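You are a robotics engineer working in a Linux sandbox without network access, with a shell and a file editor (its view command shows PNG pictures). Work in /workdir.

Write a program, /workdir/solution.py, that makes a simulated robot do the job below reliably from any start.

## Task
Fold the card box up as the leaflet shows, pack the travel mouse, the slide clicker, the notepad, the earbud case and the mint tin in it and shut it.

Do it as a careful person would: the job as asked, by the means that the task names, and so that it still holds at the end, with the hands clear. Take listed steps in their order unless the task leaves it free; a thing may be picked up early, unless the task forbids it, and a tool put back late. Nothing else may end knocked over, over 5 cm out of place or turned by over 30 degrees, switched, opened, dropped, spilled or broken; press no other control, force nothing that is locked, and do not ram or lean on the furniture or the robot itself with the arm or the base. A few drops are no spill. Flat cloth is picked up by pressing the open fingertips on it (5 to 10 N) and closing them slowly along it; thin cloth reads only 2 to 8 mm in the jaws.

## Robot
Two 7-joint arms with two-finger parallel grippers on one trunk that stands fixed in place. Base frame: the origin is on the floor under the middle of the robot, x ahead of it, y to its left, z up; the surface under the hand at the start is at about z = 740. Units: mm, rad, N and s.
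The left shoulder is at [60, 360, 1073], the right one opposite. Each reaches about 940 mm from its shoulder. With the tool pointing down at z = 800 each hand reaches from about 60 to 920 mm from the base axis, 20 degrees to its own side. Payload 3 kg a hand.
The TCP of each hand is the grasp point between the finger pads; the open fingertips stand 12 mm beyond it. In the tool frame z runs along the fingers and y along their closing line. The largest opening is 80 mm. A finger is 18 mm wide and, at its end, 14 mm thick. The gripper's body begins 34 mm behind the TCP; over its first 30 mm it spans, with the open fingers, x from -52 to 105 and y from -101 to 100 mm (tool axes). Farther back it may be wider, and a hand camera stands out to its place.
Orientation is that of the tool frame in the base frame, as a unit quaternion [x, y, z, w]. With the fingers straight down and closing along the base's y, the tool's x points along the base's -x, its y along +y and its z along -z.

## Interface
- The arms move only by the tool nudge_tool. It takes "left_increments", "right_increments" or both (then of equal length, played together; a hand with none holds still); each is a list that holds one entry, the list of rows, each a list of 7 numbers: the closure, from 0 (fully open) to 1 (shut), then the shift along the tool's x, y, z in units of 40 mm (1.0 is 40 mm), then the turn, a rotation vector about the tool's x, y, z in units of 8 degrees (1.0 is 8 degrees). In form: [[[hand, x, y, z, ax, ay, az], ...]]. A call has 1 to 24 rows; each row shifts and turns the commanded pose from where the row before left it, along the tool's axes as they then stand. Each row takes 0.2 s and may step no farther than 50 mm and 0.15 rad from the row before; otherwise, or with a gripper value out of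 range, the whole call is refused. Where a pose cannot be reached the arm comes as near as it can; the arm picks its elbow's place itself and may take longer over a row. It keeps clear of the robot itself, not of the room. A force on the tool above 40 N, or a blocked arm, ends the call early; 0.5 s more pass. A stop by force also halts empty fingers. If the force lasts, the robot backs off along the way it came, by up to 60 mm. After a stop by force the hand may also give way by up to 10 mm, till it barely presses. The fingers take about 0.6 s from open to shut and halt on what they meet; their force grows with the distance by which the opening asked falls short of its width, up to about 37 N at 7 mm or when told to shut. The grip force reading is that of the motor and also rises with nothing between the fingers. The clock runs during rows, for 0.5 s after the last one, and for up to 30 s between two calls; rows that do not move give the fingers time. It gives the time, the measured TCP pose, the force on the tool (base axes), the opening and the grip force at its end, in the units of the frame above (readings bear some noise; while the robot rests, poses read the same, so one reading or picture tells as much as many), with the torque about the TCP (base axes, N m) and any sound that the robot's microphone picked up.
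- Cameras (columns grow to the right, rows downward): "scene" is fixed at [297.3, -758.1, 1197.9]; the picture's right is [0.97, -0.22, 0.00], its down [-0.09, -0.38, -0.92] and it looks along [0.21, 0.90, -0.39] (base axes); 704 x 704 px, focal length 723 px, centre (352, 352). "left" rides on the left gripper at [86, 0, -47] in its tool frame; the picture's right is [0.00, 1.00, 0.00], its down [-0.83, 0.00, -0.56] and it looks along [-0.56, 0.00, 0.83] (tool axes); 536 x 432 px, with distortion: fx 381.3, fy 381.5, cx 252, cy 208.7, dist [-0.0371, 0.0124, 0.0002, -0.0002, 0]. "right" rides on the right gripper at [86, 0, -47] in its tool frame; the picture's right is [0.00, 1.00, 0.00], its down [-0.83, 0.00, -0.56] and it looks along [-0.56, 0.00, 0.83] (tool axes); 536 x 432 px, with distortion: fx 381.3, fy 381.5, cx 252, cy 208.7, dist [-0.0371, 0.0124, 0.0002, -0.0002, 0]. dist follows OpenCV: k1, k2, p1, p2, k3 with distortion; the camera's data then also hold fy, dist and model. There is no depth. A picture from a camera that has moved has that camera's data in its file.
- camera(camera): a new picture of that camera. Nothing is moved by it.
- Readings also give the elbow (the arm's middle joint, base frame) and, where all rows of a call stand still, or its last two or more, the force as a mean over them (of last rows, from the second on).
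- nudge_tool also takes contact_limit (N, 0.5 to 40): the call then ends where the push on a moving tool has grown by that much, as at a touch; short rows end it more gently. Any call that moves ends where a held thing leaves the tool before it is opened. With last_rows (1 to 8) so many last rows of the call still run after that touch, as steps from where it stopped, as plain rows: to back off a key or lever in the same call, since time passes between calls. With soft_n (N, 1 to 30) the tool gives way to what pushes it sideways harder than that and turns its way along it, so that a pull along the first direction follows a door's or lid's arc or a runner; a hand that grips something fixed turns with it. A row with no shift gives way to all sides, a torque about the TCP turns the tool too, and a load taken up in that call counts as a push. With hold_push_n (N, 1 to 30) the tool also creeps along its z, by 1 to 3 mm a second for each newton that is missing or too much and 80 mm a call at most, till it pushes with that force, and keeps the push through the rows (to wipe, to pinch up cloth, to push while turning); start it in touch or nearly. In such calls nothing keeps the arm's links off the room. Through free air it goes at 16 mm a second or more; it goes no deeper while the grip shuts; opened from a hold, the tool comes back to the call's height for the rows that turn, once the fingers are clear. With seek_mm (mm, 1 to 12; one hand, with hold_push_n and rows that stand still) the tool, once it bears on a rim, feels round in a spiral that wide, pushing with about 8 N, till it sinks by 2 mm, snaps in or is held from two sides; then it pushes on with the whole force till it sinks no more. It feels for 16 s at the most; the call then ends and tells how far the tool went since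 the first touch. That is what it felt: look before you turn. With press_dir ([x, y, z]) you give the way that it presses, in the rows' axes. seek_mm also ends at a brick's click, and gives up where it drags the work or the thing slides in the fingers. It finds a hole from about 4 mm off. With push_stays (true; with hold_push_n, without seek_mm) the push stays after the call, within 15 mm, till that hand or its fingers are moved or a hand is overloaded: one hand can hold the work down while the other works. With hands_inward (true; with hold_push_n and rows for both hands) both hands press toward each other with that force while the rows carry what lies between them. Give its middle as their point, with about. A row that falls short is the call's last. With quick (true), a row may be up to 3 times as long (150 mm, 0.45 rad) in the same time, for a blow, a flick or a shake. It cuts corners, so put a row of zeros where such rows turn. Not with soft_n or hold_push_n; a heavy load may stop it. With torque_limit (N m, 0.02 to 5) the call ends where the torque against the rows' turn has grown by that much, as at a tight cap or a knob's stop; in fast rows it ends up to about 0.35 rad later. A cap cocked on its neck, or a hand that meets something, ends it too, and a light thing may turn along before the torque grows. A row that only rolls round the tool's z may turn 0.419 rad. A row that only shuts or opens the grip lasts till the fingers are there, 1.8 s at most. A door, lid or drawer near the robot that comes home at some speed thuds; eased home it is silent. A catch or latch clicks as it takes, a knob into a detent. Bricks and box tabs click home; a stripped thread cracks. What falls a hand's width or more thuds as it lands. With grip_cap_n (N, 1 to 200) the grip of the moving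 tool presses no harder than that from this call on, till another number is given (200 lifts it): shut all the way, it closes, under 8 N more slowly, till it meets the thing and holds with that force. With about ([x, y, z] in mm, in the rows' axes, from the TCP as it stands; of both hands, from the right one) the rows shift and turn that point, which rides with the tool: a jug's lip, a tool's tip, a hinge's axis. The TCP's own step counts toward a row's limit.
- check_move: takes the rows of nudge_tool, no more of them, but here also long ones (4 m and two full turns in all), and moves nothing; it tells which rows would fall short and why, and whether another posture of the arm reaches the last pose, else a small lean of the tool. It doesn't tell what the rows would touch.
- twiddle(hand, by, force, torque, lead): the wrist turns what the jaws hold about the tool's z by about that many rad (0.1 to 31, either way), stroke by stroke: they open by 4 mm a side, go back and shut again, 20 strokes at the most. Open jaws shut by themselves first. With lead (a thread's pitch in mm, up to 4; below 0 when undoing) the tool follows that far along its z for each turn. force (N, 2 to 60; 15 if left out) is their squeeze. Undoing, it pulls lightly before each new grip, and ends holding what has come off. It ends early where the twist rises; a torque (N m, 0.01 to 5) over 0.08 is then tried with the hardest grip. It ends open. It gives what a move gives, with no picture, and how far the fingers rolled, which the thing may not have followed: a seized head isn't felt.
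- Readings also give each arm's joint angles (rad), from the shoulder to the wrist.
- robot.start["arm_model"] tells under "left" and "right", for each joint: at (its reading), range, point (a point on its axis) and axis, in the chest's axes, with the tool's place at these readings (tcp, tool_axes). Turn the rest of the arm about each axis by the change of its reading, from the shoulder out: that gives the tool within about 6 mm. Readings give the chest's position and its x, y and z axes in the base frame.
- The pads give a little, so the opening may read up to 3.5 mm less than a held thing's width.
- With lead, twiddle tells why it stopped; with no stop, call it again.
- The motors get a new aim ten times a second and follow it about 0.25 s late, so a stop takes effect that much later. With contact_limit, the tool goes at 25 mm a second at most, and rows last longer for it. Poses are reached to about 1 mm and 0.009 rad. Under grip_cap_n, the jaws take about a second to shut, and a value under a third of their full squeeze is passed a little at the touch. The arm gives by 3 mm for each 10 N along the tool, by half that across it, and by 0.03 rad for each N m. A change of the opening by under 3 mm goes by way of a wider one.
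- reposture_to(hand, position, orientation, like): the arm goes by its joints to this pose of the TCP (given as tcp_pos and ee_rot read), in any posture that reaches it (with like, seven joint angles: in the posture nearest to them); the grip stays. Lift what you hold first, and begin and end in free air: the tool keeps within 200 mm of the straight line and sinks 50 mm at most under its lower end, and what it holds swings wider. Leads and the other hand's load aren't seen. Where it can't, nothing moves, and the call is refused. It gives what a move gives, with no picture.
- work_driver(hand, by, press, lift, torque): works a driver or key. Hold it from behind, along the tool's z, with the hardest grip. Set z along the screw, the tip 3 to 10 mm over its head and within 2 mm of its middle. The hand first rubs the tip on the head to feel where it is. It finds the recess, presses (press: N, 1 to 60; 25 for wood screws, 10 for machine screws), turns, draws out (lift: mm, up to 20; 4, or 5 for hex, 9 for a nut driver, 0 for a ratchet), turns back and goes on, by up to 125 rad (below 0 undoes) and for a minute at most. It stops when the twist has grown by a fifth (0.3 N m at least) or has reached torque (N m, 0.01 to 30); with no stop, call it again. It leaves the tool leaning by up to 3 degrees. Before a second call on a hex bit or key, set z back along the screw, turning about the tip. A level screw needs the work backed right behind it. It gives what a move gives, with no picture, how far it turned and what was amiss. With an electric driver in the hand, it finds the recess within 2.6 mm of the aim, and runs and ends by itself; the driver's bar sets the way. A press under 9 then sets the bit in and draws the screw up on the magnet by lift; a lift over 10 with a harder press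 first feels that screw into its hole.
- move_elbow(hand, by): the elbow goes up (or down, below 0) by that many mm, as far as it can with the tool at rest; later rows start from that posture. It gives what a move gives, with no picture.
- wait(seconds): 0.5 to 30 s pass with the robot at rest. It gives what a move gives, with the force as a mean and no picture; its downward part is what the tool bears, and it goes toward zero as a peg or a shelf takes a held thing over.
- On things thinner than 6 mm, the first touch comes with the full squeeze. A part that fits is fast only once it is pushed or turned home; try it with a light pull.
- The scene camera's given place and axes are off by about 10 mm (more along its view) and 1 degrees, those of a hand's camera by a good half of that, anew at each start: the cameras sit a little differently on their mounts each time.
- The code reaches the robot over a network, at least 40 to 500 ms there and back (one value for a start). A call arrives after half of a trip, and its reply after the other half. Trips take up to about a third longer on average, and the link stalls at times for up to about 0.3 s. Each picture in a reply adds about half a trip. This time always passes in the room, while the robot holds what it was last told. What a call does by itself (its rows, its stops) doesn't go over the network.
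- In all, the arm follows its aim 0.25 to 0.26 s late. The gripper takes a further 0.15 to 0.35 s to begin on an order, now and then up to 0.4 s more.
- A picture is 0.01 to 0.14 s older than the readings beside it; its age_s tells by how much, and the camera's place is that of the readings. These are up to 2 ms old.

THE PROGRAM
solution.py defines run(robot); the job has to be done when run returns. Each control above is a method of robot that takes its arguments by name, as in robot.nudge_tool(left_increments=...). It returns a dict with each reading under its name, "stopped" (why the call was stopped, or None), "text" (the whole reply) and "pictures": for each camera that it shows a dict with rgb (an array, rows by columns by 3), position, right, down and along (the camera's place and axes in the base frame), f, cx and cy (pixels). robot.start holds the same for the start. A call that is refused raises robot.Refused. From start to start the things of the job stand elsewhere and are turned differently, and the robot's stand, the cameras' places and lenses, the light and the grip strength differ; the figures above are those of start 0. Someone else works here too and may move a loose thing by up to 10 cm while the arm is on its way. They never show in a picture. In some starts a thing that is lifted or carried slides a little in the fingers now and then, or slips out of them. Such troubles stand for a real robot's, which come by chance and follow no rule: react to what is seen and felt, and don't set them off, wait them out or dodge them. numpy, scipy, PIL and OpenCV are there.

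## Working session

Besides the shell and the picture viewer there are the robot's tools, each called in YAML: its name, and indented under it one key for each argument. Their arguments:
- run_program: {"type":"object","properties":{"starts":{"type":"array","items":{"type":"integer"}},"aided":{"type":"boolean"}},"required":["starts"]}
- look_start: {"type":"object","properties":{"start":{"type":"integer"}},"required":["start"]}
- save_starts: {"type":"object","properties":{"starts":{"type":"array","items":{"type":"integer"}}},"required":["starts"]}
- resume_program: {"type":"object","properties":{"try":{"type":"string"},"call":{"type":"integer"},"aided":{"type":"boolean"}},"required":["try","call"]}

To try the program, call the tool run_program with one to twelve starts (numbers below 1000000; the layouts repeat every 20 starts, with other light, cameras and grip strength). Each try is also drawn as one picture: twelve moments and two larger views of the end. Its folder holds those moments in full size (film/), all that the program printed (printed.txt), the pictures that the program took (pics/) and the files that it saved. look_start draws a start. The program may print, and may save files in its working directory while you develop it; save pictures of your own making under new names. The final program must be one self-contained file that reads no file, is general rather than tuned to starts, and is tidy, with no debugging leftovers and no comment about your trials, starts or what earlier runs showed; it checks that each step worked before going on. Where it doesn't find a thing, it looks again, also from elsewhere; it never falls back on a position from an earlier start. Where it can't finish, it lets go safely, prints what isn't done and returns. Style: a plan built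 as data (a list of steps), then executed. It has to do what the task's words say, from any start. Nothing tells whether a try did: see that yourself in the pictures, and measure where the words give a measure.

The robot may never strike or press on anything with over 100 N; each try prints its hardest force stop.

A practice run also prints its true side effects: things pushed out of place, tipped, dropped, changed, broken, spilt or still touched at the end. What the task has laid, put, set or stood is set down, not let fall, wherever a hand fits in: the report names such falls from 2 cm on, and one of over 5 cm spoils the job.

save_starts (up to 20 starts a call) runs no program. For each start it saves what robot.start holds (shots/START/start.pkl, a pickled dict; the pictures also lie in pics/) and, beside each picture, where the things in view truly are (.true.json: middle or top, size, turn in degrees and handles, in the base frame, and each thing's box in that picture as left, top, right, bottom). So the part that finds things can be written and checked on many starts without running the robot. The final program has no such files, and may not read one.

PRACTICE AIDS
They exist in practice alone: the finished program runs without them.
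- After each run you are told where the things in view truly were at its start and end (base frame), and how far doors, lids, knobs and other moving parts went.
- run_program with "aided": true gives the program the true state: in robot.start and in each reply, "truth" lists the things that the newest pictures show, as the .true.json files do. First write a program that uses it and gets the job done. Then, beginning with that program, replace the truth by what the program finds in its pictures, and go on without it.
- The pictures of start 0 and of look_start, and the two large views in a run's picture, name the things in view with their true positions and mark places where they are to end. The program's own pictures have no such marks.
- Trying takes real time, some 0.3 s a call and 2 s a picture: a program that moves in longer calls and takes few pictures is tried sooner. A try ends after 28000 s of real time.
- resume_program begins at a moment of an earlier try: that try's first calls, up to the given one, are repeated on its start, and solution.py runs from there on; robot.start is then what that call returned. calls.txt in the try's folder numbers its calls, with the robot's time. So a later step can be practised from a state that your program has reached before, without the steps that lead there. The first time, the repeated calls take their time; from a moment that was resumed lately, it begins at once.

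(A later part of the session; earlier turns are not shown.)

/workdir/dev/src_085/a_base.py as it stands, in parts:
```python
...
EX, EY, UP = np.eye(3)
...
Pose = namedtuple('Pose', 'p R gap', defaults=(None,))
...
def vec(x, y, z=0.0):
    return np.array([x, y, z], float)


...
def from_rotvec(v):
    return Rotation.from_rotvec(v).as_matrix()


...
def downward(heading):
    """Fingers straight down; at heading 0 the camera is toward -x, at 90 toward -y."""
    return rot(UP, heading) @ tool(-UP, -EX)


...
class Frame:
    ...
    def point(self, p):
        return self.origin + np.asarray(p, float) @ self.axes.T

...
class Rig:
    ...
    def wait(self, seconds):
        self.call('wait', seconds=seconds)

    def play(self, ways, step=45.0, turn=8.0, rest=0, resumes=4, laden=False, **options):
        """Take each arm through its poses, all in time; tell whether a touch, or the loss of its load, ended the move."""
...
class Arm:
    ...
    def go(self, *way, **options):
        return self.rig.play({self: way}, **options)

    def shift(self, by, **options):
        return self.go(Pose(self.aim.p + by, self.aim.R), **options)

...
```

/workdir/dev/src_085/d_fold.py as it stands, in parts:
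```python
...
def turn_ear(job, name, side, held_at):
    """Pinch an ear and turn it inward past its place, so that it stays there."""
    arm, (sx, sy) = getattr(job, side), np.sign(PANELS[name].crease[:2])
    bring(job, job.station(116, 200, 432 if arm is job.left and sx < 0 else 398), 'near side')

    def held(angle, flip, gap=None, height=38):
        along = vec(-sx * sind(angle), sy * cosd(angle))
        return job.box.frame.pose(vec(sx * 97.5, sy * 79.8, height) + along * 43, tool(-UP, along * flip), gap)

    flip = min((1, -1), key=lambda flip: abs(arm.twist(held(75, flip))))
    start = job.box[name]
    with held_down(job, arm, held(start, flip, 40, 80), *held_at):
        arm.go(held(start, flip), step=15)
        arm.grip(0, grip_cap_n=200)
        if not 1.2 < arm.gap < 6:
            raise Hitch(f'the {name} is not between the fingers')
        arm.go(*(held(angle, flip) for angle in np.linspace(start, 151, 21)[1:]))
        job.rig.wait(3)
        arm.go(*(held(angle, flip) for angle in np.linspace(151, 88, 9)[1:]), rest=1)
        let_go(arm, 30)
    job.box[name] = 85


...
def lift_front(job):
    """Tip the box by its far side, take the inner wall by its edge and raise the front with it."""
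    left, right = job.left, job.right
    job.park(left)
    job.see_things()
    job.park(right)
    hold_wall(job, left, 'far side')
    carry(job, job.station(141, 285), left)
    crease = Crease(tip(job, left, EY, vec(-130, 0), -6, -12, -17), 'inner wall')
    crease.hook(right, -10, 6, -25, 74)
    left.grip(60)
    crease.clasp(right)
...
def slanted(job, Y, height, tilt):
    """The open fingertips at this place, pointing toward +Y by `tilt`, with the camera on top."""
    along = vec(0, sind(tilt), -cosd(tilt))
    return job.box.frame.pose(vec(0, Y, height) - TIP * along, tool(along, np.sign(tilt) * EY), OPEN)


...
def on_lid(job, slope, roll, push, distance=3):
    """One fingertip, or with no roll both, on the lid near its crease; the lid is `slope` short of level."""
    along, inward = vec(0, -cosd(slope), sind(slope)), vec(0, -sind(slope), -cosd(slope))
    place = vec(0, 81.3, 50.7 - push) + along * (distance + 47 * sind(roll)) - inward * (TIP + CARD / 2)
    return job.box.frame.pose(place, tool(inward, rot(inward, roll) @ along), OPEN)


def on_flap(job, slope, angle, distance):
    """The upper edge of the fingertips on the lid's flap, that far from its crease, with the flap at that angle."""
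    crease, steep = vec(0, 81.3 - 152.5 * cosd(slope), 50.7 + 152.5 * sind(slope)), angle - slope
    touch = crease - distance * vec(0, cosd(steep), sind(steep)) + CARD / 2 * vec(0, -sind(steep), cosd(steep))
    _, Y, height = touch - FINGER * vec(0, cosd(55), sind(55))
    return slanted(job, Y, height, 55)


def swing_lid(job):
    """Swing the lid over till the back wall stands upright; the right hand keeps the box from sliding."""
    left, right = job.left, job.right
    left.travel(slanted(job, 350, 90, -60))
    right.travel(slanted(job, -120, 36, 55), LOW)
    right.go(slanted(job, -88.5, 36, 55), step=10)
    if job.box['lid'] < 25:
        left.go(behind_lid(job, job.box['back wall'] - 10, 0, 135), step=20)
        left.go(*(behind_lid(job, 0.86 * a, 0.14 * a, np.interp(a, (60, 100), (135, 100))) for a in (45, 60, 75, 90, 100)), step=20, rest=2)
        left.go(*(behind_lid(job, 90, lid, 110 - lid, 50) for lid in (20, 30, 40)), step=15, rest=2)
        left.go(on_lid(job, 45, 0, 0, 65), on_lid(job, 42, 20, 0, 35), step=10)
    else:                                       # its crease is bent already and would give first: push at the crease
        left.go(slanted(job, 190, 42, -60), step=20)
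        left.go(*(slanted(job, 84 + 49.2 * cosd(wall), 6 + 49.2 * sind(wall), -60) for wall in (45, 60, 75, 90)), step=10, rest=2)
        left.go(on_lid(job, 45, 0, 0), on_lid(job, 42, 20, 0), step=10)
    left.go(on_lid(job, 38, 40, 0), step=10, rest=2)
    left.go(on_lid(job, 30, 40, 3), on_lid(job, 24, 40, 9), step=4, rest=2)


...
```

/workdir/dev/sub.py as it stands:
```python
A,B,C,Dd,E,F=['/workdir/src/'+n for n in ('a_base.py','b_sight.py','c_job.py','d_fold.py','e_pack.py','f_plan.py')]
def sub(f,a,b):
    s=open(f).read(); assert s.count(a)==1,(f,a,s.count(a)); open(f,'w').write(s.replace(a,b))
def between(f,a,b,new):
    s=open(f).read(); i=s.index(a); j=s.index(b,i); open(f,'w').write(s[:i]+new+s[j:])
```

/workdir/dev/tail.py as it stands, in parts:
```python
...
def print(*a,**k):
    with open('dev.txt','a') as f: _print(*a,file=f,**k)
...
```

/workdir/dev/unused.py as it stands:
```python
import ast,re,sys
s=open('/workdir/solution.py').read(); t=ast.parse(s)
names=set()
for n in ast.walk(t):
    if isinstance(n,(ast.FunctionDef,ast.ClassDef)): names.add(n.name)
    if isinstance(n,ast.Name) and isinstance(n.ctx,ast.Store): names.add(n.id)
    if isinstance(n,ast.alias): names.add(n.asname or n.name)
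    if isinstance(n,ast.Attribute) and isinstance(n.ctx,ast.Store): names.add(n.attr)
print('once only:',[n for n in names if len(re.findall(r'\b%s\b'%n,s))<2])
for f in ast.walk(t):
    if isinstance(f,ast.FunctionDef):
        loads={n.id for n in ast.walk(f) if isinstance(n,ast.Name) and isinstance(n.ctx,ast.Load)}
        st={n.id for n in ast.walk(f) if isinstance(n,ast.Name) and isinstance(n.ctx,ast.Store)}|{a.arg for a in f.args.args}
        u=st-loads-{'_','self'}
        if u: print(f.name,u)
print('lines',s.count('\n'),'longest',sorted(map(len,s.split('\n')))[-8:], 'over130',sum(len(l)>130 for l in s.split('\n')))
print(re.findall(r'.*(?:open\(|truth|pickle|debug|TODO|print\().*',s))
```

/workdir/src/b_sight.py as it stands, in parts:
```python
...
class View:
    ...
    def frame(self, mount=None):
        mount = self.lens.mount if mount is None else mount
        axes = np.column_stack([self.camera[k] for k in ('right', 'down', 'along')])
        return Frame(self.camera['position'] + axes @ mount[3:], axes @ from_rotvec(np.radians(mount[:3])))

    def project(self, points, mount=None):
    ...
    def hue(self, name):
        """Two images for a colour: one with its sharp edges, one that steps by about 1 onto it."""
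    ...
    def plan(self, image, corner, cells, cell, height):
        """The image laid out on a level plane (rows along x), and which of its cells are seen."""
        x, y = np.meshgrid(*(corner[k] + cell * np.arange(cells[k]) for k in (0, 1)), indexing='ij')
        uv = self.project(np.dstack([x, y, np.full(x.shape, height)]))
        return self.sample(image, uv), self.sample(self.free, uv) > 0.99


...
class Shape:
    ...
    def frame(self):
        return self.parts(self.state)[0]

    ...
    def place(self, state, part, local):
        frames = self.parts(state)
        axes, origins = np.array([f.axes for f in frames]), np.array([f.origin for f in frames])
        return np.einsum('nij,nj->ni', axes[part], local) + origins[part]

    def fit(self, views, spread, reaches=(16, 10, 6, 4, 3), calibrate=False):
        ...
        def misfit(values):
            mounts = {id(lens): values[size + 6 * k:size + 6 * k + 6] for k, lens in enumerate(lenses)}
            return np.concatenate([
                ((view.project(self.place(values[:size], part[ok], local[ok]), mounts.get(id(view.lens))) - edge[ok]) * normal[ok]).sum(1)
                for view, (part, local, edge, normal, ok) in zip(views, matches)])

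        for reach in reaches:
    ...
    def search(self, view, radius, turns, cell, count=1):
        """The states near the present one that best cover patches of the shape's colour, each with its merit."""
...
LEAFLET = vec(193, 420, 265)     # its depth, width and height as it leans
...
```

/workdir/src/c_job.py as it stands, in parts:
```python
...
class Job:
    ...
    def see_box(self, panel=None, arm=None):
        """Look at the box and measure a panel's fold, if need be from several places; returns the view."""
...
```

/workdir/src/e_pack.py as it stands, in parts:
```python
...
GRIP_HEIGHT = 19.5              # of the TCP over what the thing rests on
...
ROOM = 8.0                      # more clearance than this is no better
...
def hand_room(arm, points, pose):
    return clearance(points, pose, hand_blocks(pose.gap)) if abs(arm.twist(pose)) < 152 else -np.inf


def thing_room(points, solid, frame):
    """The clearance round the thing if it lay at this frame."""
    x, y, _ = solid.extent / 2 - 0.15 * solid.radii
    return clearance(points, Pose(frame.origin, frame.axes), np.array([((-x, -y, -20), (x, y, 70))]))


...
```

View /workdir/pics/ends_087.png

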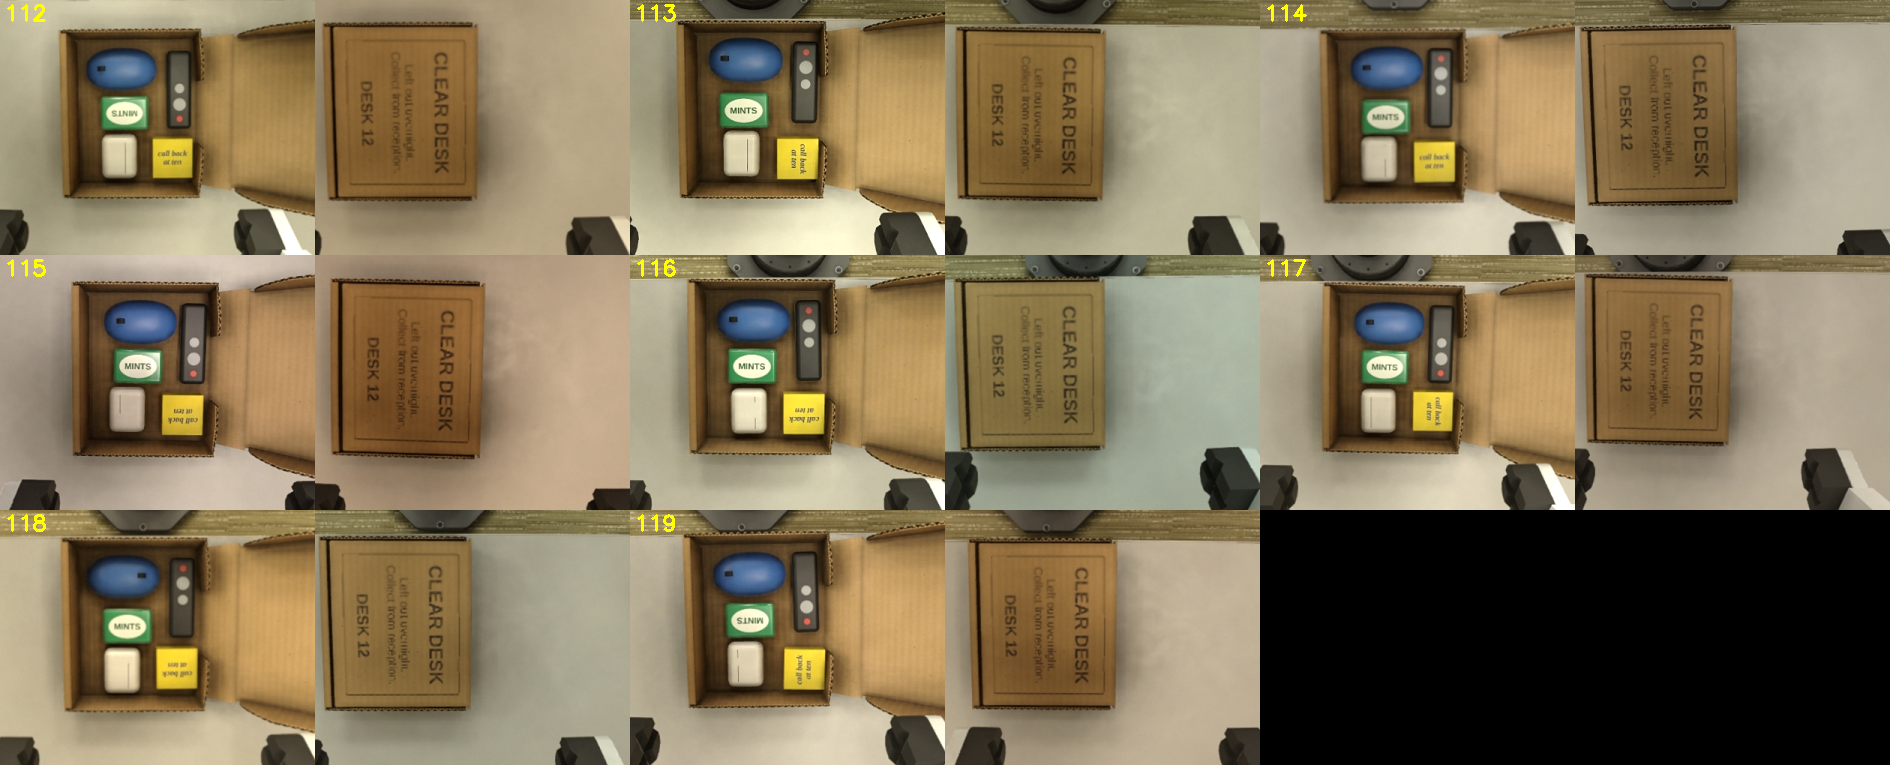

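```bash
cd /workdir; cp solution.py dev/final_087.py; for r in 086_start100 086_start105 086_start108 087_start112 086_start104; do echo == $r; awk '{printf "%s:%s:%s ", $1,$2,substr($4,1,3)}' runs/$r/calls.txt | tr ' ' '\n' | tail -125 | tr '\n' ' ' | sed 's/:nud//g' | cut -c1-1500; echo; done; grep -h "^   ! .*\(swing_lid\|shut_lid\)" runs/08[1-4]*/dev.txt | cut -c1-120 | head -20
```

```text
== 086_start100
476:1007.7 477:1007.9:cam 478:1011.9 479:1012.0:cam 480:1013.2 481:1015.3 482:1017.1 483:1019.0 484:1024.7 485:1026.4 486:1028.9 487:1031.2 488:1032.5 489:1034.1 490:1039.6 491:1040.9 492:1041.1:cam 493:1045.3 494:1047.8 495:1051.5 496:1052.4 497:1054.1 498:1057.8 499:1058.0:cam 500:1061.0 501:1061.3:cam 502:1065.0 503:1065.2:cam 504:1066.4 505:1068.4 506:1070.5 507:1072.2 508:1077.0 509:1079.6 510:1082.0 511:1083.5 512:1085.2 513:1087.2 514:1087.4:cam 515:1089.2 516:1089.4:cam 517:1093.2 518:1093.3:cam 519:1095.7 520:1095.8:cam 521:1098.3 522:1098.4:cam 523:1099.6 524:1101.7 525:1103.9 526:1105.6 527:1110.4 528:1112.9 529:1115.2 530:1116.7 531:1118.4 532:1120.7 533:1120.9:cam 534:1123.8 535:1125.2:rep 536:1127.5 537:1129.5:rep 538:1129.6:cam 539:1133.8 540:1138.1 541:1139.6 542:1141.2 543:1145.1 544:1147.2 545:1148.7 546:1150.4 547:1152.6 548:1155.1 549:1156.7 550:1158.4 551:1160.2 552:1161.7 553:1163.2 554:1164.5 555:1165.7 556:1167.0 557:1168.3 558:1170.2 559:1172.0 560:1173.5 561:1174.6 562:1176.4:wai 563:1178.1 564:1180.0 565:1184.4 566:1187.3 567:1189.7:rep 568:1192.0 569:1194.0:rep 570:1194.2:cam 571:1198.7 572:1201.7:rep 573:1201.8:cam 574:1205.2 575:1207.2:rep 576:1211.6 577:1214.5 578:1215.8 579:1216.6 580:1218.5 581:1220.2 582:1221.7 583:1223.4 584:1224.8 585:1230.5:wai 586:1232.0 587:1237.6:wai 588:1239.1 589:1240.2 590:1250.9:wai 591:1254.5 592:1256.7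 593:1258.7:rep 594:1258.9:cam 595:1263.1 596:1266.0:rep 597:1266.2:cam 598:1268.1:wai 599:1271.2 600:1273.3:rep 

== 086_start105
519:1045.9:cam 520:1049.0 521:1051.6 522:1053.2:wai 523:1054.8 524:1057.1 525:1059.1 526:1061.0:rep 527:1061.1:cam 528:1063.2 529:1065.0:rep 530:1067.6 531:1068.6:rep 532:1068.7:cam 533:1071.7 534:1071.8:cam 535:1073.0 536:1073.1:cam 537:1074.5 538:1074.6:cam 539:1076.3 540:1076.4:cam 541:1079.2 542:1079.3:cam 543:1080.4 544:1082.4 545:1084.4 546:1086.0 547:1090.7 548:1093.0 549:1095.4 550:1096.8 551:1098.4 552:1100.4 553:1101.3:rep 554:1101.4:cam 555:1104.1 556:1106.1 557:1108.0:rep 558:1108.1:cam 559:1112.1 560:1116.3 561:1117.5 562:1119.3 563:1123.1 564:1125.0 565:1126.4 566:1128.0 567:1129.7 568:1131.3:wai 569:1132.9 570:1134.5 571:1138.9 572:1142.2 573:1144.5:rep 574:1146.7 575:1148.6:rep 576:1148.7:cam 577:1152.9 578:1156.0:rep 579:1156.1:cam 580:1159.8 581:1163.4:rep 582:1163.5:cam 583:1167.8 584:1172.0 585:1173.4 586:1175.8 587:1179.6 588:1181.3 589:1182.9 590:1184.9 591:1187.3 592:1188.9 593:1190.5 594:1192.0 595:1193.4 596:1194.8 597:1196.0 598:1197.2 599:1198.4 600:1199.6 601:1201.4 602:1202.4 603:1203.8 604:1205.2 605:1206.6 606:1210.2:wai 607:1211.5 608:1213.9 609:1218.3 610:1220.7 611:1222.3:rep 612:1222.4:cam 613:1226.8 614:1230.1:rep 615:1230.2:cam 616:1233.5 617:1235.6:rep 618:1239.3 619:1242.3 620:1243.5 621:1244.3 622:1246.1 623:1247.7 624:1249.0 625:1250.4 626:1252.0 627:1253.4 628:1254.8 629:1260.4:wai 630:1266.0:wai 631:1267.4 632:1268.4 633:1279.0:wai 634:1282.4 635:1284.4 636:1286.3:rep 637:1286.4:cam 638:1290.5 639:1294.2:rep 640:1294.3:cam 641:1296.0

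== 086_start108
593:1184.1 594:1185.3 595:1189.9 596:1192.3 597:1194.7 598:1195.9 599:1197.5 600:1199.0:wai 601:1200.8 602:1205.0 603:1206.2:rep 604:1208.8 605:1209.6:rep 606:1209.7:cam 607:1212.2 608:1214.6 609:1215.4:rep 610:1215.5:cam 611:1217.2 612:1217.3:cam 613:1218.5 614:1218.6:cam 615:1220.5 616:1220.6:cam 617:1223.2 618:1223.3:cam 619:1229.4 620:1229.5:cam 621:1230.5 622:1232.5 623:1234.2 624:1235.8 625:1240.7 626:1243.0 627:1245.3 628:1246.7 629:1248.3 630:1253.6 631:1254.8 632:1255.6:rep 633:1255.7:cam 634:1258.4 635:1261.5 636:1263.1:rep 637:1263.2:cam 638:1267.2 639:1271.2 640:1272.5 641:1274.1 642:1277.9 643:1279.9 644:1281.2 645:1282.6 646:1284.1:wai 647:1285.9 648:1287.7 649:1292.1 650:1295.0 651:1297.6 652:1298.5:rep 653:1298.6:cam 654:1299.8 655:1300.6:rep 656:1300.6:cam 657:1304.7 658:1308.8 659:1310.0 660:1312.0 661:1315.4 662:1317.3 663:1318.7 664:1320.3 665:1322.2 666:1324.8 667:1326.3 668:1327.9 669:1329.5 670:1330.9 671:1332.2 672:1333.4 673:1334.6 674:1335.8 675:1336.9 676:1338.7 677:1339.7 678:1341.1 679:1342.4 680:1343.8 681:1347.4:wai 682:1348.7 683:1350.3 684:1354.7 685:1357.0 686:1358.9:rep 687:1359.0:cam 688:1363.2 689:1363.3:cam 690:1366.4 691:1370.0 692:1372.8 693:1373.9 694:1374.7 695:1376.5 696:1378.0 697:1379.4 698:1380.8 699:1382.2 700:1383.5 701:1384.9 702:1386.3 703:1387.7 704:1393.2:wai 705:1398.8:wai 706:1400.2 707:1401.1 708:1411.7:wai 709:1415.3 710:1416.5:rep 711:1419.6 712:1420.7:rep 713:1420.8:cam 714:1425.7 715:1425.8:cam 716:1427.5:wai 717:1430

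== 087_start112
562:1159.3 563:1160.2:rep 564:1160.4:cam 565:1164.4 566:1164.5:cam 567:1165.7 568:1167.8 569:1169.7 570:1171.4 571:1176.2 572:1178.6 573:1180.9 574:1182.2 575:1183.8 576:1186.1 577:1186.2:cam 578:1190.3 579:1192.7 580:1196.2 581:1197.1 582:1198.8 583:1202.4 584:1202.5:cam 585:1204.4 586:1204.5:cam 587:1210.2 588:1212.3 589:1212.4:cam 590:1213.6 591:1215.6 592:1217.4 593:1219.1 594:1223.9 595:1226.3 596:1228.5 597:1230.1 598:1231.8 599:1237.3 600:1239.4 601:1239.5:cam 602:1241.3 603:1241.5:cam 604:1247.3 605:1248.8 606:1248.9:cam 607:1250.1 608:1252.2 609:1254.4 610:1256.0 611:1260.9 612:1263.3 613:1265.7 614:1267.2 615:1268.8 616:1274.3 617:1276.4 618:1278.4:rep 619:1278.6:cam 620:1281.8 621:1283.6 622:1285.3:rep 623:1285.5:cam 624:1289.7 625:1294.1 626:1295.6 627:1297.3 628:1301.4 629:1303.4 630:1305.0 631:1306.6 632:1308.7 633:1311.2 634:1312.9 635:1314.5 636:1316.2 637:1317.6 638:1319.1 639:1320.4 640:1321.7 641:1322.9 642:1324.2 643:1326.1 644:1327.1 645:1328.3 646:1330.0:wai 647:1331.6 648:1333.5 649:1337.6 650:1340.3 651:1342.0:rep 652:1343.9 653:1345.6:rep 654:1345.8:cam 655:1350.0 656:1352.9:rep 657:1353.1:cam 658:1356.3 659:1358.3:rep 660:1362.2 661:1365.0 662:1366.3 663:1367.2 664:1369.1 665:1370.7 666:1372.3 667:1373.7 668:1375.4 669:1376.8 670:1378.3 671:1384.0:wai 672:1385.5 673:1391.1:wai 674:1392.6 675:1393.7 676:1404.3:wai 677:1407.8 678:1409.7 679:1411.4:rep 680:1411.6:cam 681:1415.9 682:1418.8:rep 683:1419.0:cam 684:1420.8:wai 685:1423.9 686:1425.9:rep 

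== 086_start104
413:883.2 414:883.4:cam 415:885.8 416:888.3 417:890.0 418:890.9 419:892.7 420:894.9 421:895.0:cam 422:897.5 423:898.8:rep 424:899.0:cam 425:901.4 426:901.5:cam 427:902.7 428:904.8 429:906.7 430:908.3 431:913.1 432:915.6 433:917.7 434:919.1 435:920.8 436:923.1 437:923.2:cam 438:927.3 439:930.0 440:933.7 441:934.5 442:936.2 443:939.9 444:940.1:cam 445:942.1 446:942.3:cam 447:944.9 448:945.1:cam 449:946.3 450:948.4 451:950.2 452:951.9 453:956.7 454:959.1 455:961.5 456:963.0 457:964.7 458:966.9 459:967.1:cam 460:969.0 461:969.1:cam 462:971.4 463:971.5:cam 464:972.7 465:974.8 466:976.7 467:978.4 468:983.2 469:985.6 470:988.0 471:989.5 472:991.2 473:994.0 474:994.2:cam 475:996.9 476:1000.3 477:1002.0:rep 478:1002.1:cam 479:1006.3 480:1011.1 481:1012.6 482:1014.5 483:1018.4 484:1020.5 485:1021.9 486:1023.6 487:1025.7 488:1028.2 489:1029.8 490:1031.5 491:1033.2 492:1034.6 493:1036.1 494:1037.4 495:1038.7 496:1040.0 497:1041.2 498:1043.1 499:1044.2 500:1045.7 501:1047.1 502:1048.6 503:1052.3:wai 504:1053.7 505:1055.4 506:1059.7 507:1062.2 508:1062.3:cam 509:1066.8 510:1067.8:rep 511:1068.0:cam 512:1071.4 513:1072.7:rep 514:1076.5 515:1079.4 516:1080.7 517:1081.6 518:1083.4 519:1085.1 520:1086.6 521:1088.1 522:1089.7 523:1091.2 524:1092.7 525:1098.4:wai 526:1104.0:wai 527:1105.5 528:1106.6 529:1117.2:wai 530:1120.7 531:1123.4 532:1124.3:rep 533:1124.5:cam 534:1128.7 535:1128.8:cam 536:1130.7:wai 537:1133.8 

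   ! 583 shut_lid:1353 row 3 (left hand): the force on the tool passed its limit at 42 
```

View /workdir/pics/leafall.png

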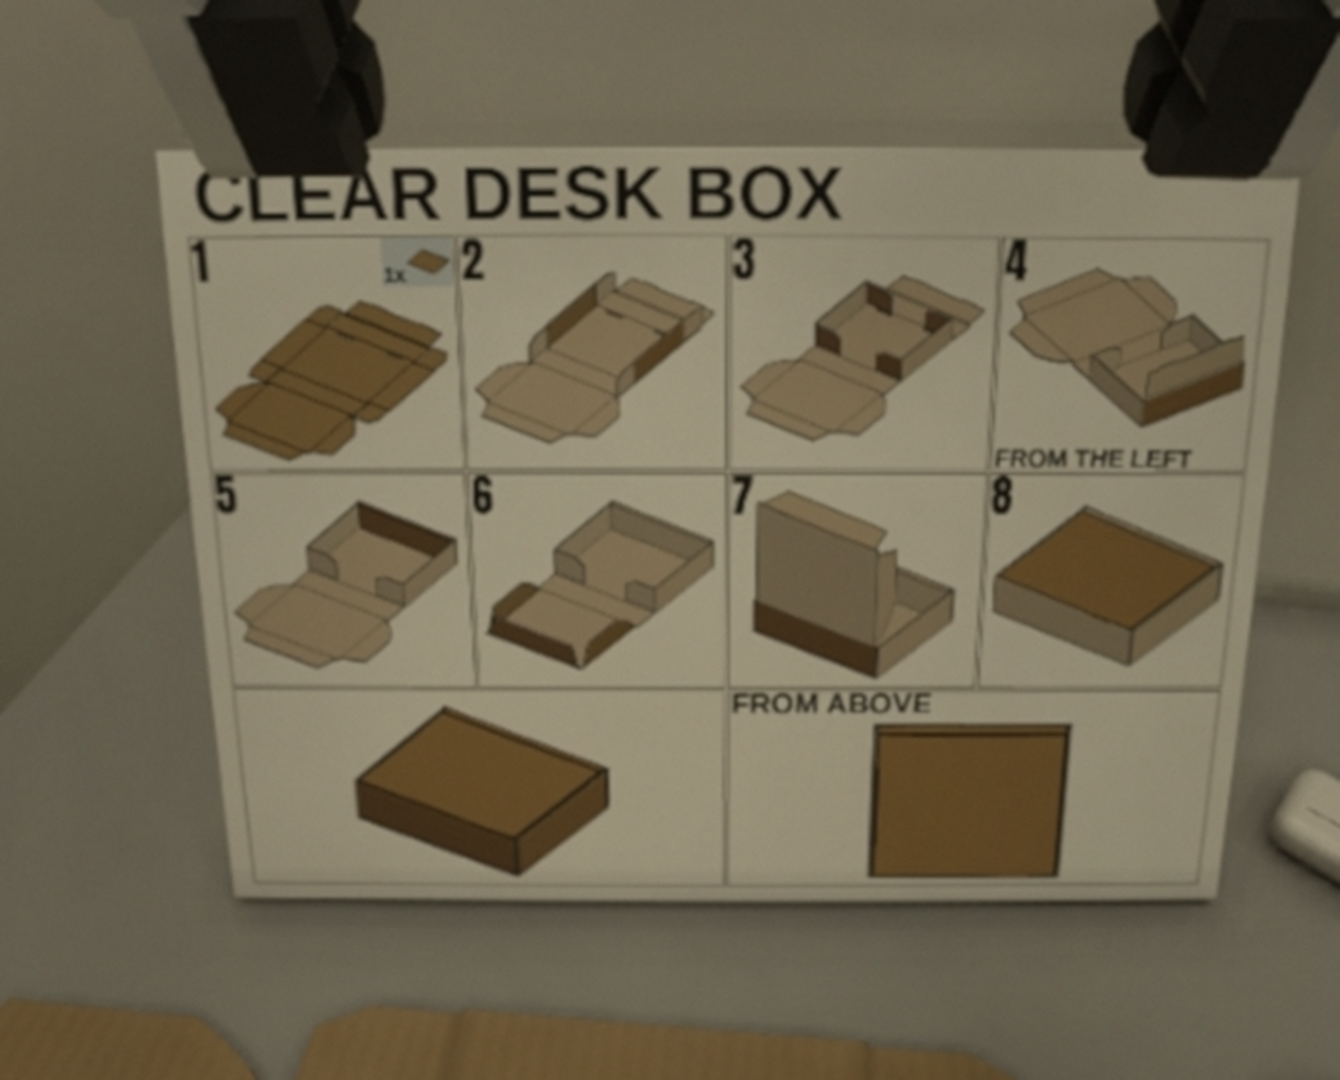

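```bash
cd /workdir; cat > /tmp/lidf.py <<'EOF'
import glob,re,numpy as np
for d in sorted(glob.glob('/workdir/runs/08[124]_*')):
    L=[l for l in open(d+'/log.txt') if l.startswith('22 ') and 'nudge' in l and ('swing_lid' in l or 'shut_lid' in l)]
    if not L: continue
    out=[]
    for l in L:
        F=eval(re.search(r'F(\[.*?\])',l).group(1)); out.append('%d'%np.linalg.norm(F))
    x=re.search(r'^22 .*box \[(.*?)\]',open(d+'/dev.txt').read(),re.M).group(1)
    print(d[-11:],x,' '.join(out[5:25]))
EOF
python3 /tmp/lidf.py | cut -c1-110; grep -h "^   ! .*lift_front" runs/08[1-4]*/dev.txt | cut -c1-140 | head
```

```text
081_start20 402 137  -1 2 3 1 27 28 28 27 27 28 29 29 30 27 32 32 32 35 38 36 1
081_start23 461  38   1 2 3 3 20 20 20 21 22 21 21 21 23 21 22 21 21 19 19 19 1
081_start24 514  47   0 1 4 2 19 18 19 18 18 18 15 15 16 19 16 15 15 13 14 14 1
081_start26 403 131   0 1 4 3 27 28 26 26 26 25 26 25 28 30 30 32 32 30 34 34 0
081_start27 462  67  -2 2 5 22 34 30 29 30 30 29 31 30 28 26 27 27 26 26 26 25 1
081_start28 462 104   0 3 4 2 23 22 22 22 22 21 24 24 23 24 25 22 21 20 22 21 1
081_start36 412 -16  -1 2 2 3 21 20 20 21 21 22 22 22 24 23 22 21 20 21 20 20 1
081_start37 410 105   0 1 1 2 22 23 22 23 21 22 20 21 23 21 21 20 20 20 22 23 1
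081_start38 513 -16   0 2 1 3 18 16 18 16 15 15 15 16 17 18 18 16 17 18 18 17 1
081_start41 412   9   0 3 3 5 25 25 25 24 24 24 25 25 24 23 24 22 22 21 20 22 1
081_start49 465 123  -1 2 4 7 26 25 25 25 25 25 25 25 25 22 23 22 22 27 2 1 0
082_start35 400  82   0 2 3 3 26 26 25 26 26 26 25 25 24 26 24 25 24 25 25 26 0
082_start40 400 141   0 2 2 2 12 12 12 12 12 12 13 14 12 14 12 13 12 12 11 13 1
082_start43 461  37  -1 2 1 2 14 15 15 15 15 14 13 15 16 17 15 14 14 14 17 15 1
082_start45 399 154  -1 2 2 2 23 23 22 22 22 21 24 26 26 28 29 31 32 37 40 39 0
082_start47 463  70   0 1 6 20 35 34 35 34 33 34 34 32 30 30 28 27 28 28 26 28 2
082_start55 401  79   0 2 4 6 31 31 30 31 31 31 31 31 32 31 30 28 28 28 28 28 0
082_start56 411  -9  -1 1 5 23 34 34 34 33 34 33 31 33 29 27 27 26 25 28 25 26 1
082_start59 510 117  -1 2 3 2 16 16 16 16 17 15 16 16 17 16 17 14 15 16 15 15 1
082_start72 401 204   0 2 2 1 21 21 20 21 21 22 23 22 24 27 24 24 23 27 30 35 1
084_start44 512  50   0 3 5 4 21 22 21 22 22 20 23 21 22 23 23 22 21 20 20 20 1
084_start48 463 107   0 3 2 2 24 25 22 22 23 22 24 24 25 24 25 22 22 22 28 26 1
084_start51 511  -1   0 2 2 1 17 17 16 17 17 16 18 18 18 17 19 17 17 18 18 17 1
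084_start53 462  52  -1 2 2 2 22 20 21 20 20 20 18 19 17 18 18 18 16 20 18 19 1
084_start54 562  18  -1 2 3 2 17 17 18 17 17 17 17 17 18 20 17 16 16 16 15 17 0
084_start61 412  10   0 3 5 2 22 22 23 23 23 23 21 22 21 21 23 22 20 21 19 18 0
084_start66 402 134  -1 2 4 2 25 25 26 24 26 25 25 24 25 23 28 29 28 29 29 31 0
   ! 344 lift_front:1199  (row 10: the arm would meet the other arm; short by 7.0 mm and 0.052 rad)
   ! 345 lift_front:1199  (row 1: the arm would meet the other arm; short by 8.0 mm and 0.035 rad)
   ! 346 lift_front:1199  (row 1: the arm would meet the other arm; short by 9.0 mm and 0.035 rad)
   ! 347 lift_front:1199  (row 1: the arm would meet the other arm; short by 9.0 mm and 0.035 rad)
   ! 348 lift_front:1199  (row 1: the arm would meet the other arm; short by 9.0 mm and 0.035 rad)
```

```bash
cd /workdir; for d in runs/08[124]_*; do if grep -q "side is not between" $d/dev.txt; then echo == $d $(grep -m1 "table" $d/dev.txt | cut -c1-50); grep -B3 -A2 "^HITCH.*clasp" $d/dev.txt | grep -v "^HITCH" | cut -c1-140 | head -7; grep -m1 -B2 " clasp" $d/log.txt | cut -d'|' -f1,3 | sed 's/\[[-0-9.,]*\] F/F/' | cut -c1-90; fi; done 2>&1 | head -56
```

```text
== runs/081_start28 0 look over the table call 0 t=0
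  see#12  0.98 moved [15 10 -7] | 
  see#13  0.98 moved [ 4  3 -2] | 
  see#14  0.99 moved [ 1  1 -1] | 
    . 77  box 15,2,20,-0,8 ns21 fs3 R(-94,-59,43 F-0,1,-1 g19)
raise the near side: the near side is not between the fingers
1 75 152 nudge_ hook:1056 | [344,101,744] F[-1,-0,0] g79.8
1 76 155 nudge_ hook:1057 | [368,100,783] F[0,-0,0] g79.8
1 77 156 nudge_ clasp:1060 | [368,100,784] F[-0,1,-1] g19.2
== runs/082_start56 0 look over the table call 0 t=0
2 set the near side square call 105 t=208 box [406  43   0]
  see#18  0.88 0.78 0.87 0.87 moved [5 0 1] ns=86 (86) | ns86 nfe-10 nbe-10
3 raise the far side call 118 t=242 box [410  43   1]
    . 129  box -38,4,2,3,0  L(105,9,37 F-0,0,-0 g0) R(-103,-54,32 F-0,0,-0 g70)
raise the far side: the far side is not between the fingers
  see#19  0.19 0.19 0.18 0.32 0.84 0.84 0.79 0.60 moved [-38   4   3] fs=1 (-0) | 
3 raise the far side call 137 t=283 box [323  50   3]
1 92 183 nudge_ hook:1056 | [295,-9,745] F[-1,0,0] g79.7
1 93 185 nudge_ hook:1057 | [318,-10,782] F[1,1,-0] g79.7
1 94 187 nudge_ clasp:1060 | [318,-10,783] F[-0,0,1] g2.8
== runs/082_start72 0 look over the table call 0 t=0
  see#12  0.94 moved [17  1  5] | 
  see#13  0.93 moved [5 2 1] | 
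  see#14  0.93 moved [2 1 1] | 
    . 80  box 15,3,2,2,0  R(-94,-61,45 F1,0,0 g0)
raise the near side: the near side is not between the fingers
1 78 154 nudge_ hook:1056 | [247,193,747] F[0,0,0] g79.8
1 79 156 nudge_ hook:1057 | [271,193,785] F[0,0,-0] g79.8
1 80 158 nudge_ clasp:1060 | [270,193,785] F[1,0,0] g0.3
== runs/084_start51 0 look over the table call 0 t=0
  see#12  0.99 moved [1 0 0] | 
  see#13  0.96 moved [ 7  5 -5] | 
  see#14  0.90 moved [ 2  2 -1] | 
    . 68  box 14,4,2,3,0  R(-95,-61,40 F-0,0,0 g0)
raise the near side: the near side is not between the fingers
1 66 128 nudge_ hook:1090 | [394,3,743] F[-1,-1,4] g79.4
1 67 130 nudge_ hook:1091 | [417,2,780] F[-1,-1,0] g79.4
1 68 132 nudge_ clasp:1094 | [417,2,780] F[-0,0,0] g0.0
== runs/084_start54 0 look over the table call 0 t=0
  see#12  0.96 moved [8 0 2] | 
  see#13  0.96 moved [ 4 -1  1] | 
  see#14  0.97 moved [3 0 1] | 
    . 82  box 13,4,2,2,0  R(-96,-61,42 F-1,2,-0 g0)
raise the near side: the near side is not between the fingers
1 80 154 nudge_ hook:1090 | [444,11,743] F[-0,-1,2] g79.8
1 81 156 nudge_ hook:1091 | [466,12,782] F[0,-1,1] g79.8
1 82 158 nudge_ clasp:1094 | [466,12,782] F[-1,2,-0] g0.2
== runs/084_start58 0 look over the table call 0 t=0
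  see#14  0.98 moved [17  2  5] | 
  see#15  0.97 moved [4 3 1] | 
  see#16  0.98 moved [2 2 0] | 
    . 94  box 13,3,20,0,8 ns21 fs3 R(-96,-60,43 F1,0,-0 g19)
raise the near side: the near side is not between the fingers
1 92 172 nudge_ hook:1090 | [394,-25,744] F[0,0,0] g79.9
1 93 174 nudge_ hook:1091 | [417,-25,782] F[0,1,-1] g79.9
1 94 175 nudge_ clasp:1094 | [417,-24,783] F[1,0,-0] g19.2
```

```bash
cd /workdir; rm -rf dev/src_087; cp -r src dev/src_087; cat > /tmp/ed.py <<'EOF'
exec(open('/workdir/dev/sub.py').read())
sub(Dd,"""    left.go(on_lid(job, 30, 40, 3), on_lid(job, 24, 40, 9), step=4, rest=2)
""","")
between(Dd,"    left, right = job.left, job.right\n    job.see_box('back wall')","    job.rig.wait(3)\n    left.shift(UP * 16, step=4)",'''    left, right, relief = job.left, job.right, 0.0

    def bearing(slope, push=9):
        """The left hand on the lid; it goes less deep from now on whenever it bears hard."""
        nonlocal relief
        relief += max(np.linalg.norm(left.force) - 26, 0) / 3
        return on_lid(job, slope, 40, push - relief)

    job.see_box('back wall')
    swing_lid(job)
    for slope, push in ((30, 3), (27, 5), (25, 7), (24, 9)):
        left.go(bearing(slope, push), step=4, rest=2)
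    right.go(slanted(job, -135, 40, 55), slanted(job, -135, 120, 55), on_flap(job, 22, 0, 42), step=20)
    for slope, angle, distance in ((22, 20, 40), (22, 40, 36), (22, 60, 33), (22, 80, 32), (21, 95, 32), (21, 104, 31),
                                   (18, 105, 26), (15, 105, 20), (12.5, 104, 15)):
        job.rig.play({left: [bearing(slope + 2)], right: [on_flap(job, slope, angle, distance)]}, step=6, rest=2)
    right.shift(job.box.frame.axes @ vec(0, -30), step=8, rest=2)
    right.shift(job.box.frame.axes @ vec(0, -50, 30))
    for slope in (11, 7, 4):
        left.go(bearing(slope), step=5, rest=3)
''')
EOF
python3 /tmp/ed.py; python3 dev/build.py final; awk 'length>128{print FILENAME":"FNR": "$0}' src/*.py
```

```text
src/a_base.py:253:         way += [Pose(start + (end - start) * u, downward(h0 + (h1 - h0) * u) @ from_rotvec(lean0 + (lean1 - lean0) * u), goal.gap)
src/b_sight.py:194:                 ((view.project(self.place(values[:size], part[ok], local[ok]), mounts.get(id(view.lens))) - edge[ok]) * normal[ok]).sum(1)
src/b_sight.py:205:                 change = np.linalg.solve(normal_matrix, (prior - values)[free] / spread[free] ** 2 - (slopes.T * weight) @ error)
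src/b_sight.py:220:         like, seen = view.plan(view.hue(self.colour)[1], present[:2] - (wide + half) * cell, [2 * (wide + half) + 1] * 2, cell, height)
src/b_sight.py:295:         """Look for the thing round its place, at any tilt, and move it to where it fits all the views best; returns how well."""
src/d_fold.py:397:     left.go(*(behind_lid(job, 0.86 * a, 0.14 * a, np.interp(a, (25, 60), (140, 128))) for a in range(25, 106, 10)), step=20, rest=1)
src/d_fold.py:428:         left.go(*(behind_lid(job, 0.86 * a, 0.14 * a, np.interp(a, (60, 100), (135, 100))) for a in (45, 60, 75, 90, 100)), step=20, rest=2)
src/d_fold.py:433:         left.go(*(slanted(job, 84 + 49.2 * cosd(wall), 6 + 49.2 * sind(wall), -60) for wall in (45, 60, 75, 90)), step=10, rest=2)
src/e_pack.py:26:     points.append(job.leaflet.point([LEAFLET * (u, v, u) for u, v in product(np.linspace(0, 1, 18), np.linspace(-0.5, 0.5, 24))]))
src/e_pack.py:166:         room = min(hand_room(job.right, points, pose) + 3, thing_room(bounds, solid, frame), thing_room(bounds, solid, pushed), ROOM - 2)
src/e_pack.py:177:         way = [Pose(start.p + (goal.p - start.p) * u, downward(np.interp(u, window, (h0, h1)))) for u in np.linspace(0, 1, 21)[1:]]
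src/e_pack.py:271:         room = min(hand_room(arm, points, top._replace(p=top.p + (way - UP / 3 * (not stands)) * distance)) for distance in (0, 25, 50))
src/e_pack.py:277:     if arm.go(top._replace(p=top.p if stands else vec(*top.p[:2], job.table + GRIP_HEIGHT)), step=3, contact_limit=3) or not stands:
```

```bash
cd /workdir; cat > /tmp/ed.py <<'EOF'
exec(open('/workdir/dev/sub.py').read())
sub(A,"""        way += [Pose(start + (end - start) * u, downward(h0 + (h1 - h0) * u) @ from_rotvec(lean0 + (lean1 - lean0) * u), goal.gap)
                for u in np.linspace(0, 1, int(abs(h1 - h0) / 30) + 2)[1:]]
""","""        for u in np.linspace(0, 1, int(abs(h1 - h0) / 30) + 2)[1:]:
            R = downward(h0 + (h1 - h0) * u) @ from_rotvec(lean0 + (lean1 - lean0) * u)
            way.append(Pose(start + (end - start) * u, R, goal.gap))
""")
sub(B,"""            return np.concatenate([
                ((view.project(self.place(values[:size], part[ok], local[ok]), mounts.get(id(view.lens))) - edge[ok]) * normal[ok]).sum(1)
                for view, (part, local, edge, normal, ok) in zip(views, matches)])
""","""            errors = []
            for view, (part, local, edge, normal, ok) in zip(views, matches):
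                uv = view.project(self.place(values[:size], part[ok], local[ok]), mounts.get(id(view.lens)))
                errors.append(((uv - edge[ok]) * normal[ok]).sum(1))
            return np.concatenate(errors)
""")
sub(B,"""                change = np.linalg.solve(normal_matrix, (prior - values)[free] / spread[free] ** 2 - (slopes.T * weight) @ error)
""","""                pull = (prior - values)[free] / spread[free] ** 2 - (slopes.T * weight) @ error
                change = np.linalg.solve(normal_matrix, pull)
""")
sub(B,"""        like, seen = view.plan(view.hue(self.colour)[1], present[:2] - (wide + half) * cell, [2 * (wide + half) + 1] * 2, cell, height)
""","""        corner = present[:2] - (wide + half) * cell
        like, seen = view.plan(view.hue(self.colour)[1], corner, [2 * (wide + half) + 1] * 2, cell, height)
""")
sub(B,"Look for the thing round its place, at any tilt, and move it to where it fits all the views best; returns how well.","Look for the thing round its place, at any tilt, and move it to where it fits the views best; returns how well.")
sub(Dd,"""(140, 128))) for a in range(25, 106, 10)), step=20, rest=1)""","""(140, 128))) for a in range(25, 106, 10)),
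            step=20, rest=1)""")
sub(Dd,"""(135, 100))) for a in (45, 60, 75, 90, 100)), step=20, rest=2)""","""(135, 100))) for a in (45, 60, 75, 90, 100)),
                step=20, rest=2)""")
sub(Dd,"""for wall in (45, 60, 75, 90)), step=10, rest=2)""","""for wall in (45, 60, 75, 90)),
                step=10, rest=2)""")
sub(E,"""    points.append(job.leaflet.point([LEAFLET * (u, v, u) for u, v in product(np.linspace(0, 1, 18), np.linspace(-0.5, 0.5, 24))]))
""","""    points += [job.leaflet.point([LEAFLET * (u, v, u) for u in np.linspace(0, 1, 18)]) for v in np.linspace(-0.5, 0.5, 24)]
""")
sub(E,"""        room = min(hand_room(job.right, points, pose) + 3, thing_room(bounds, solid, frame), thing_room(bounds, solid, pushed), ROOM - 2)
""","""        room = min(hand_room(job.right, points, pose) + 3, ROOM - 2, *(thing_room(bounds, solid, f) for f in (frame, pushed)))
""")
sub(E,"""downward(np.interp(u, window, (h0, h1)))) for u in np.linspace(0, 1, 21)[1:]]""","""downward(np.interp(u, window, (h0, h1))))
               for u in np.linspace(0, 1, 21)[1:]]""")
sub(E,"""        room = min(hand_room(arm, points, top._replace(p=top.p + (way - UP / 3 * (not stands)) * distance)) for distance in (0, 25, 50))
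""","""        stroke = way * 36 if stands else (way - UP / 3) * 50
        room = min(hand_room(arm, points, top._replace(p=top.p + stroke * share)) for share in (0, 0.5, 1))
""")
sub(E,"""    if arm.go(top._replace(p=top.p if stands else vec(*top.p[:2], job.table + GRIP_HEIGHT)), step=3, contact_limit=3) or not stands:
        arm.shift(way * 50, step=3, hold_push_n=6)
    else:
        arm.shift(way * 36, step=3, contact_limit=8)
""","""    touched = arm.shift(UP * ((top.p[2] if stands else job.table + GRIP_HEIGHT) - arm.pos[2]), step=3, contact_limit=3)
    if stands and not touched:
        arm.shift(way * 36, step=3, contact_limit=8)
    else:
        arm.shift(way * 50, step=3, hold_push_n=6)
""")
EOF
python3 /tmp/ed.py; python3 dev/build.py final; python3 dev/unused.py | head -3; python3 dev/build.py extra=dev/drop.py
```

```text
once only: ['__setitem__', '__getitem__']
faces {'eye'}
lines 1912 longest [125, 126, 126, 126, 126, 127, 128, 128] over130 0
```

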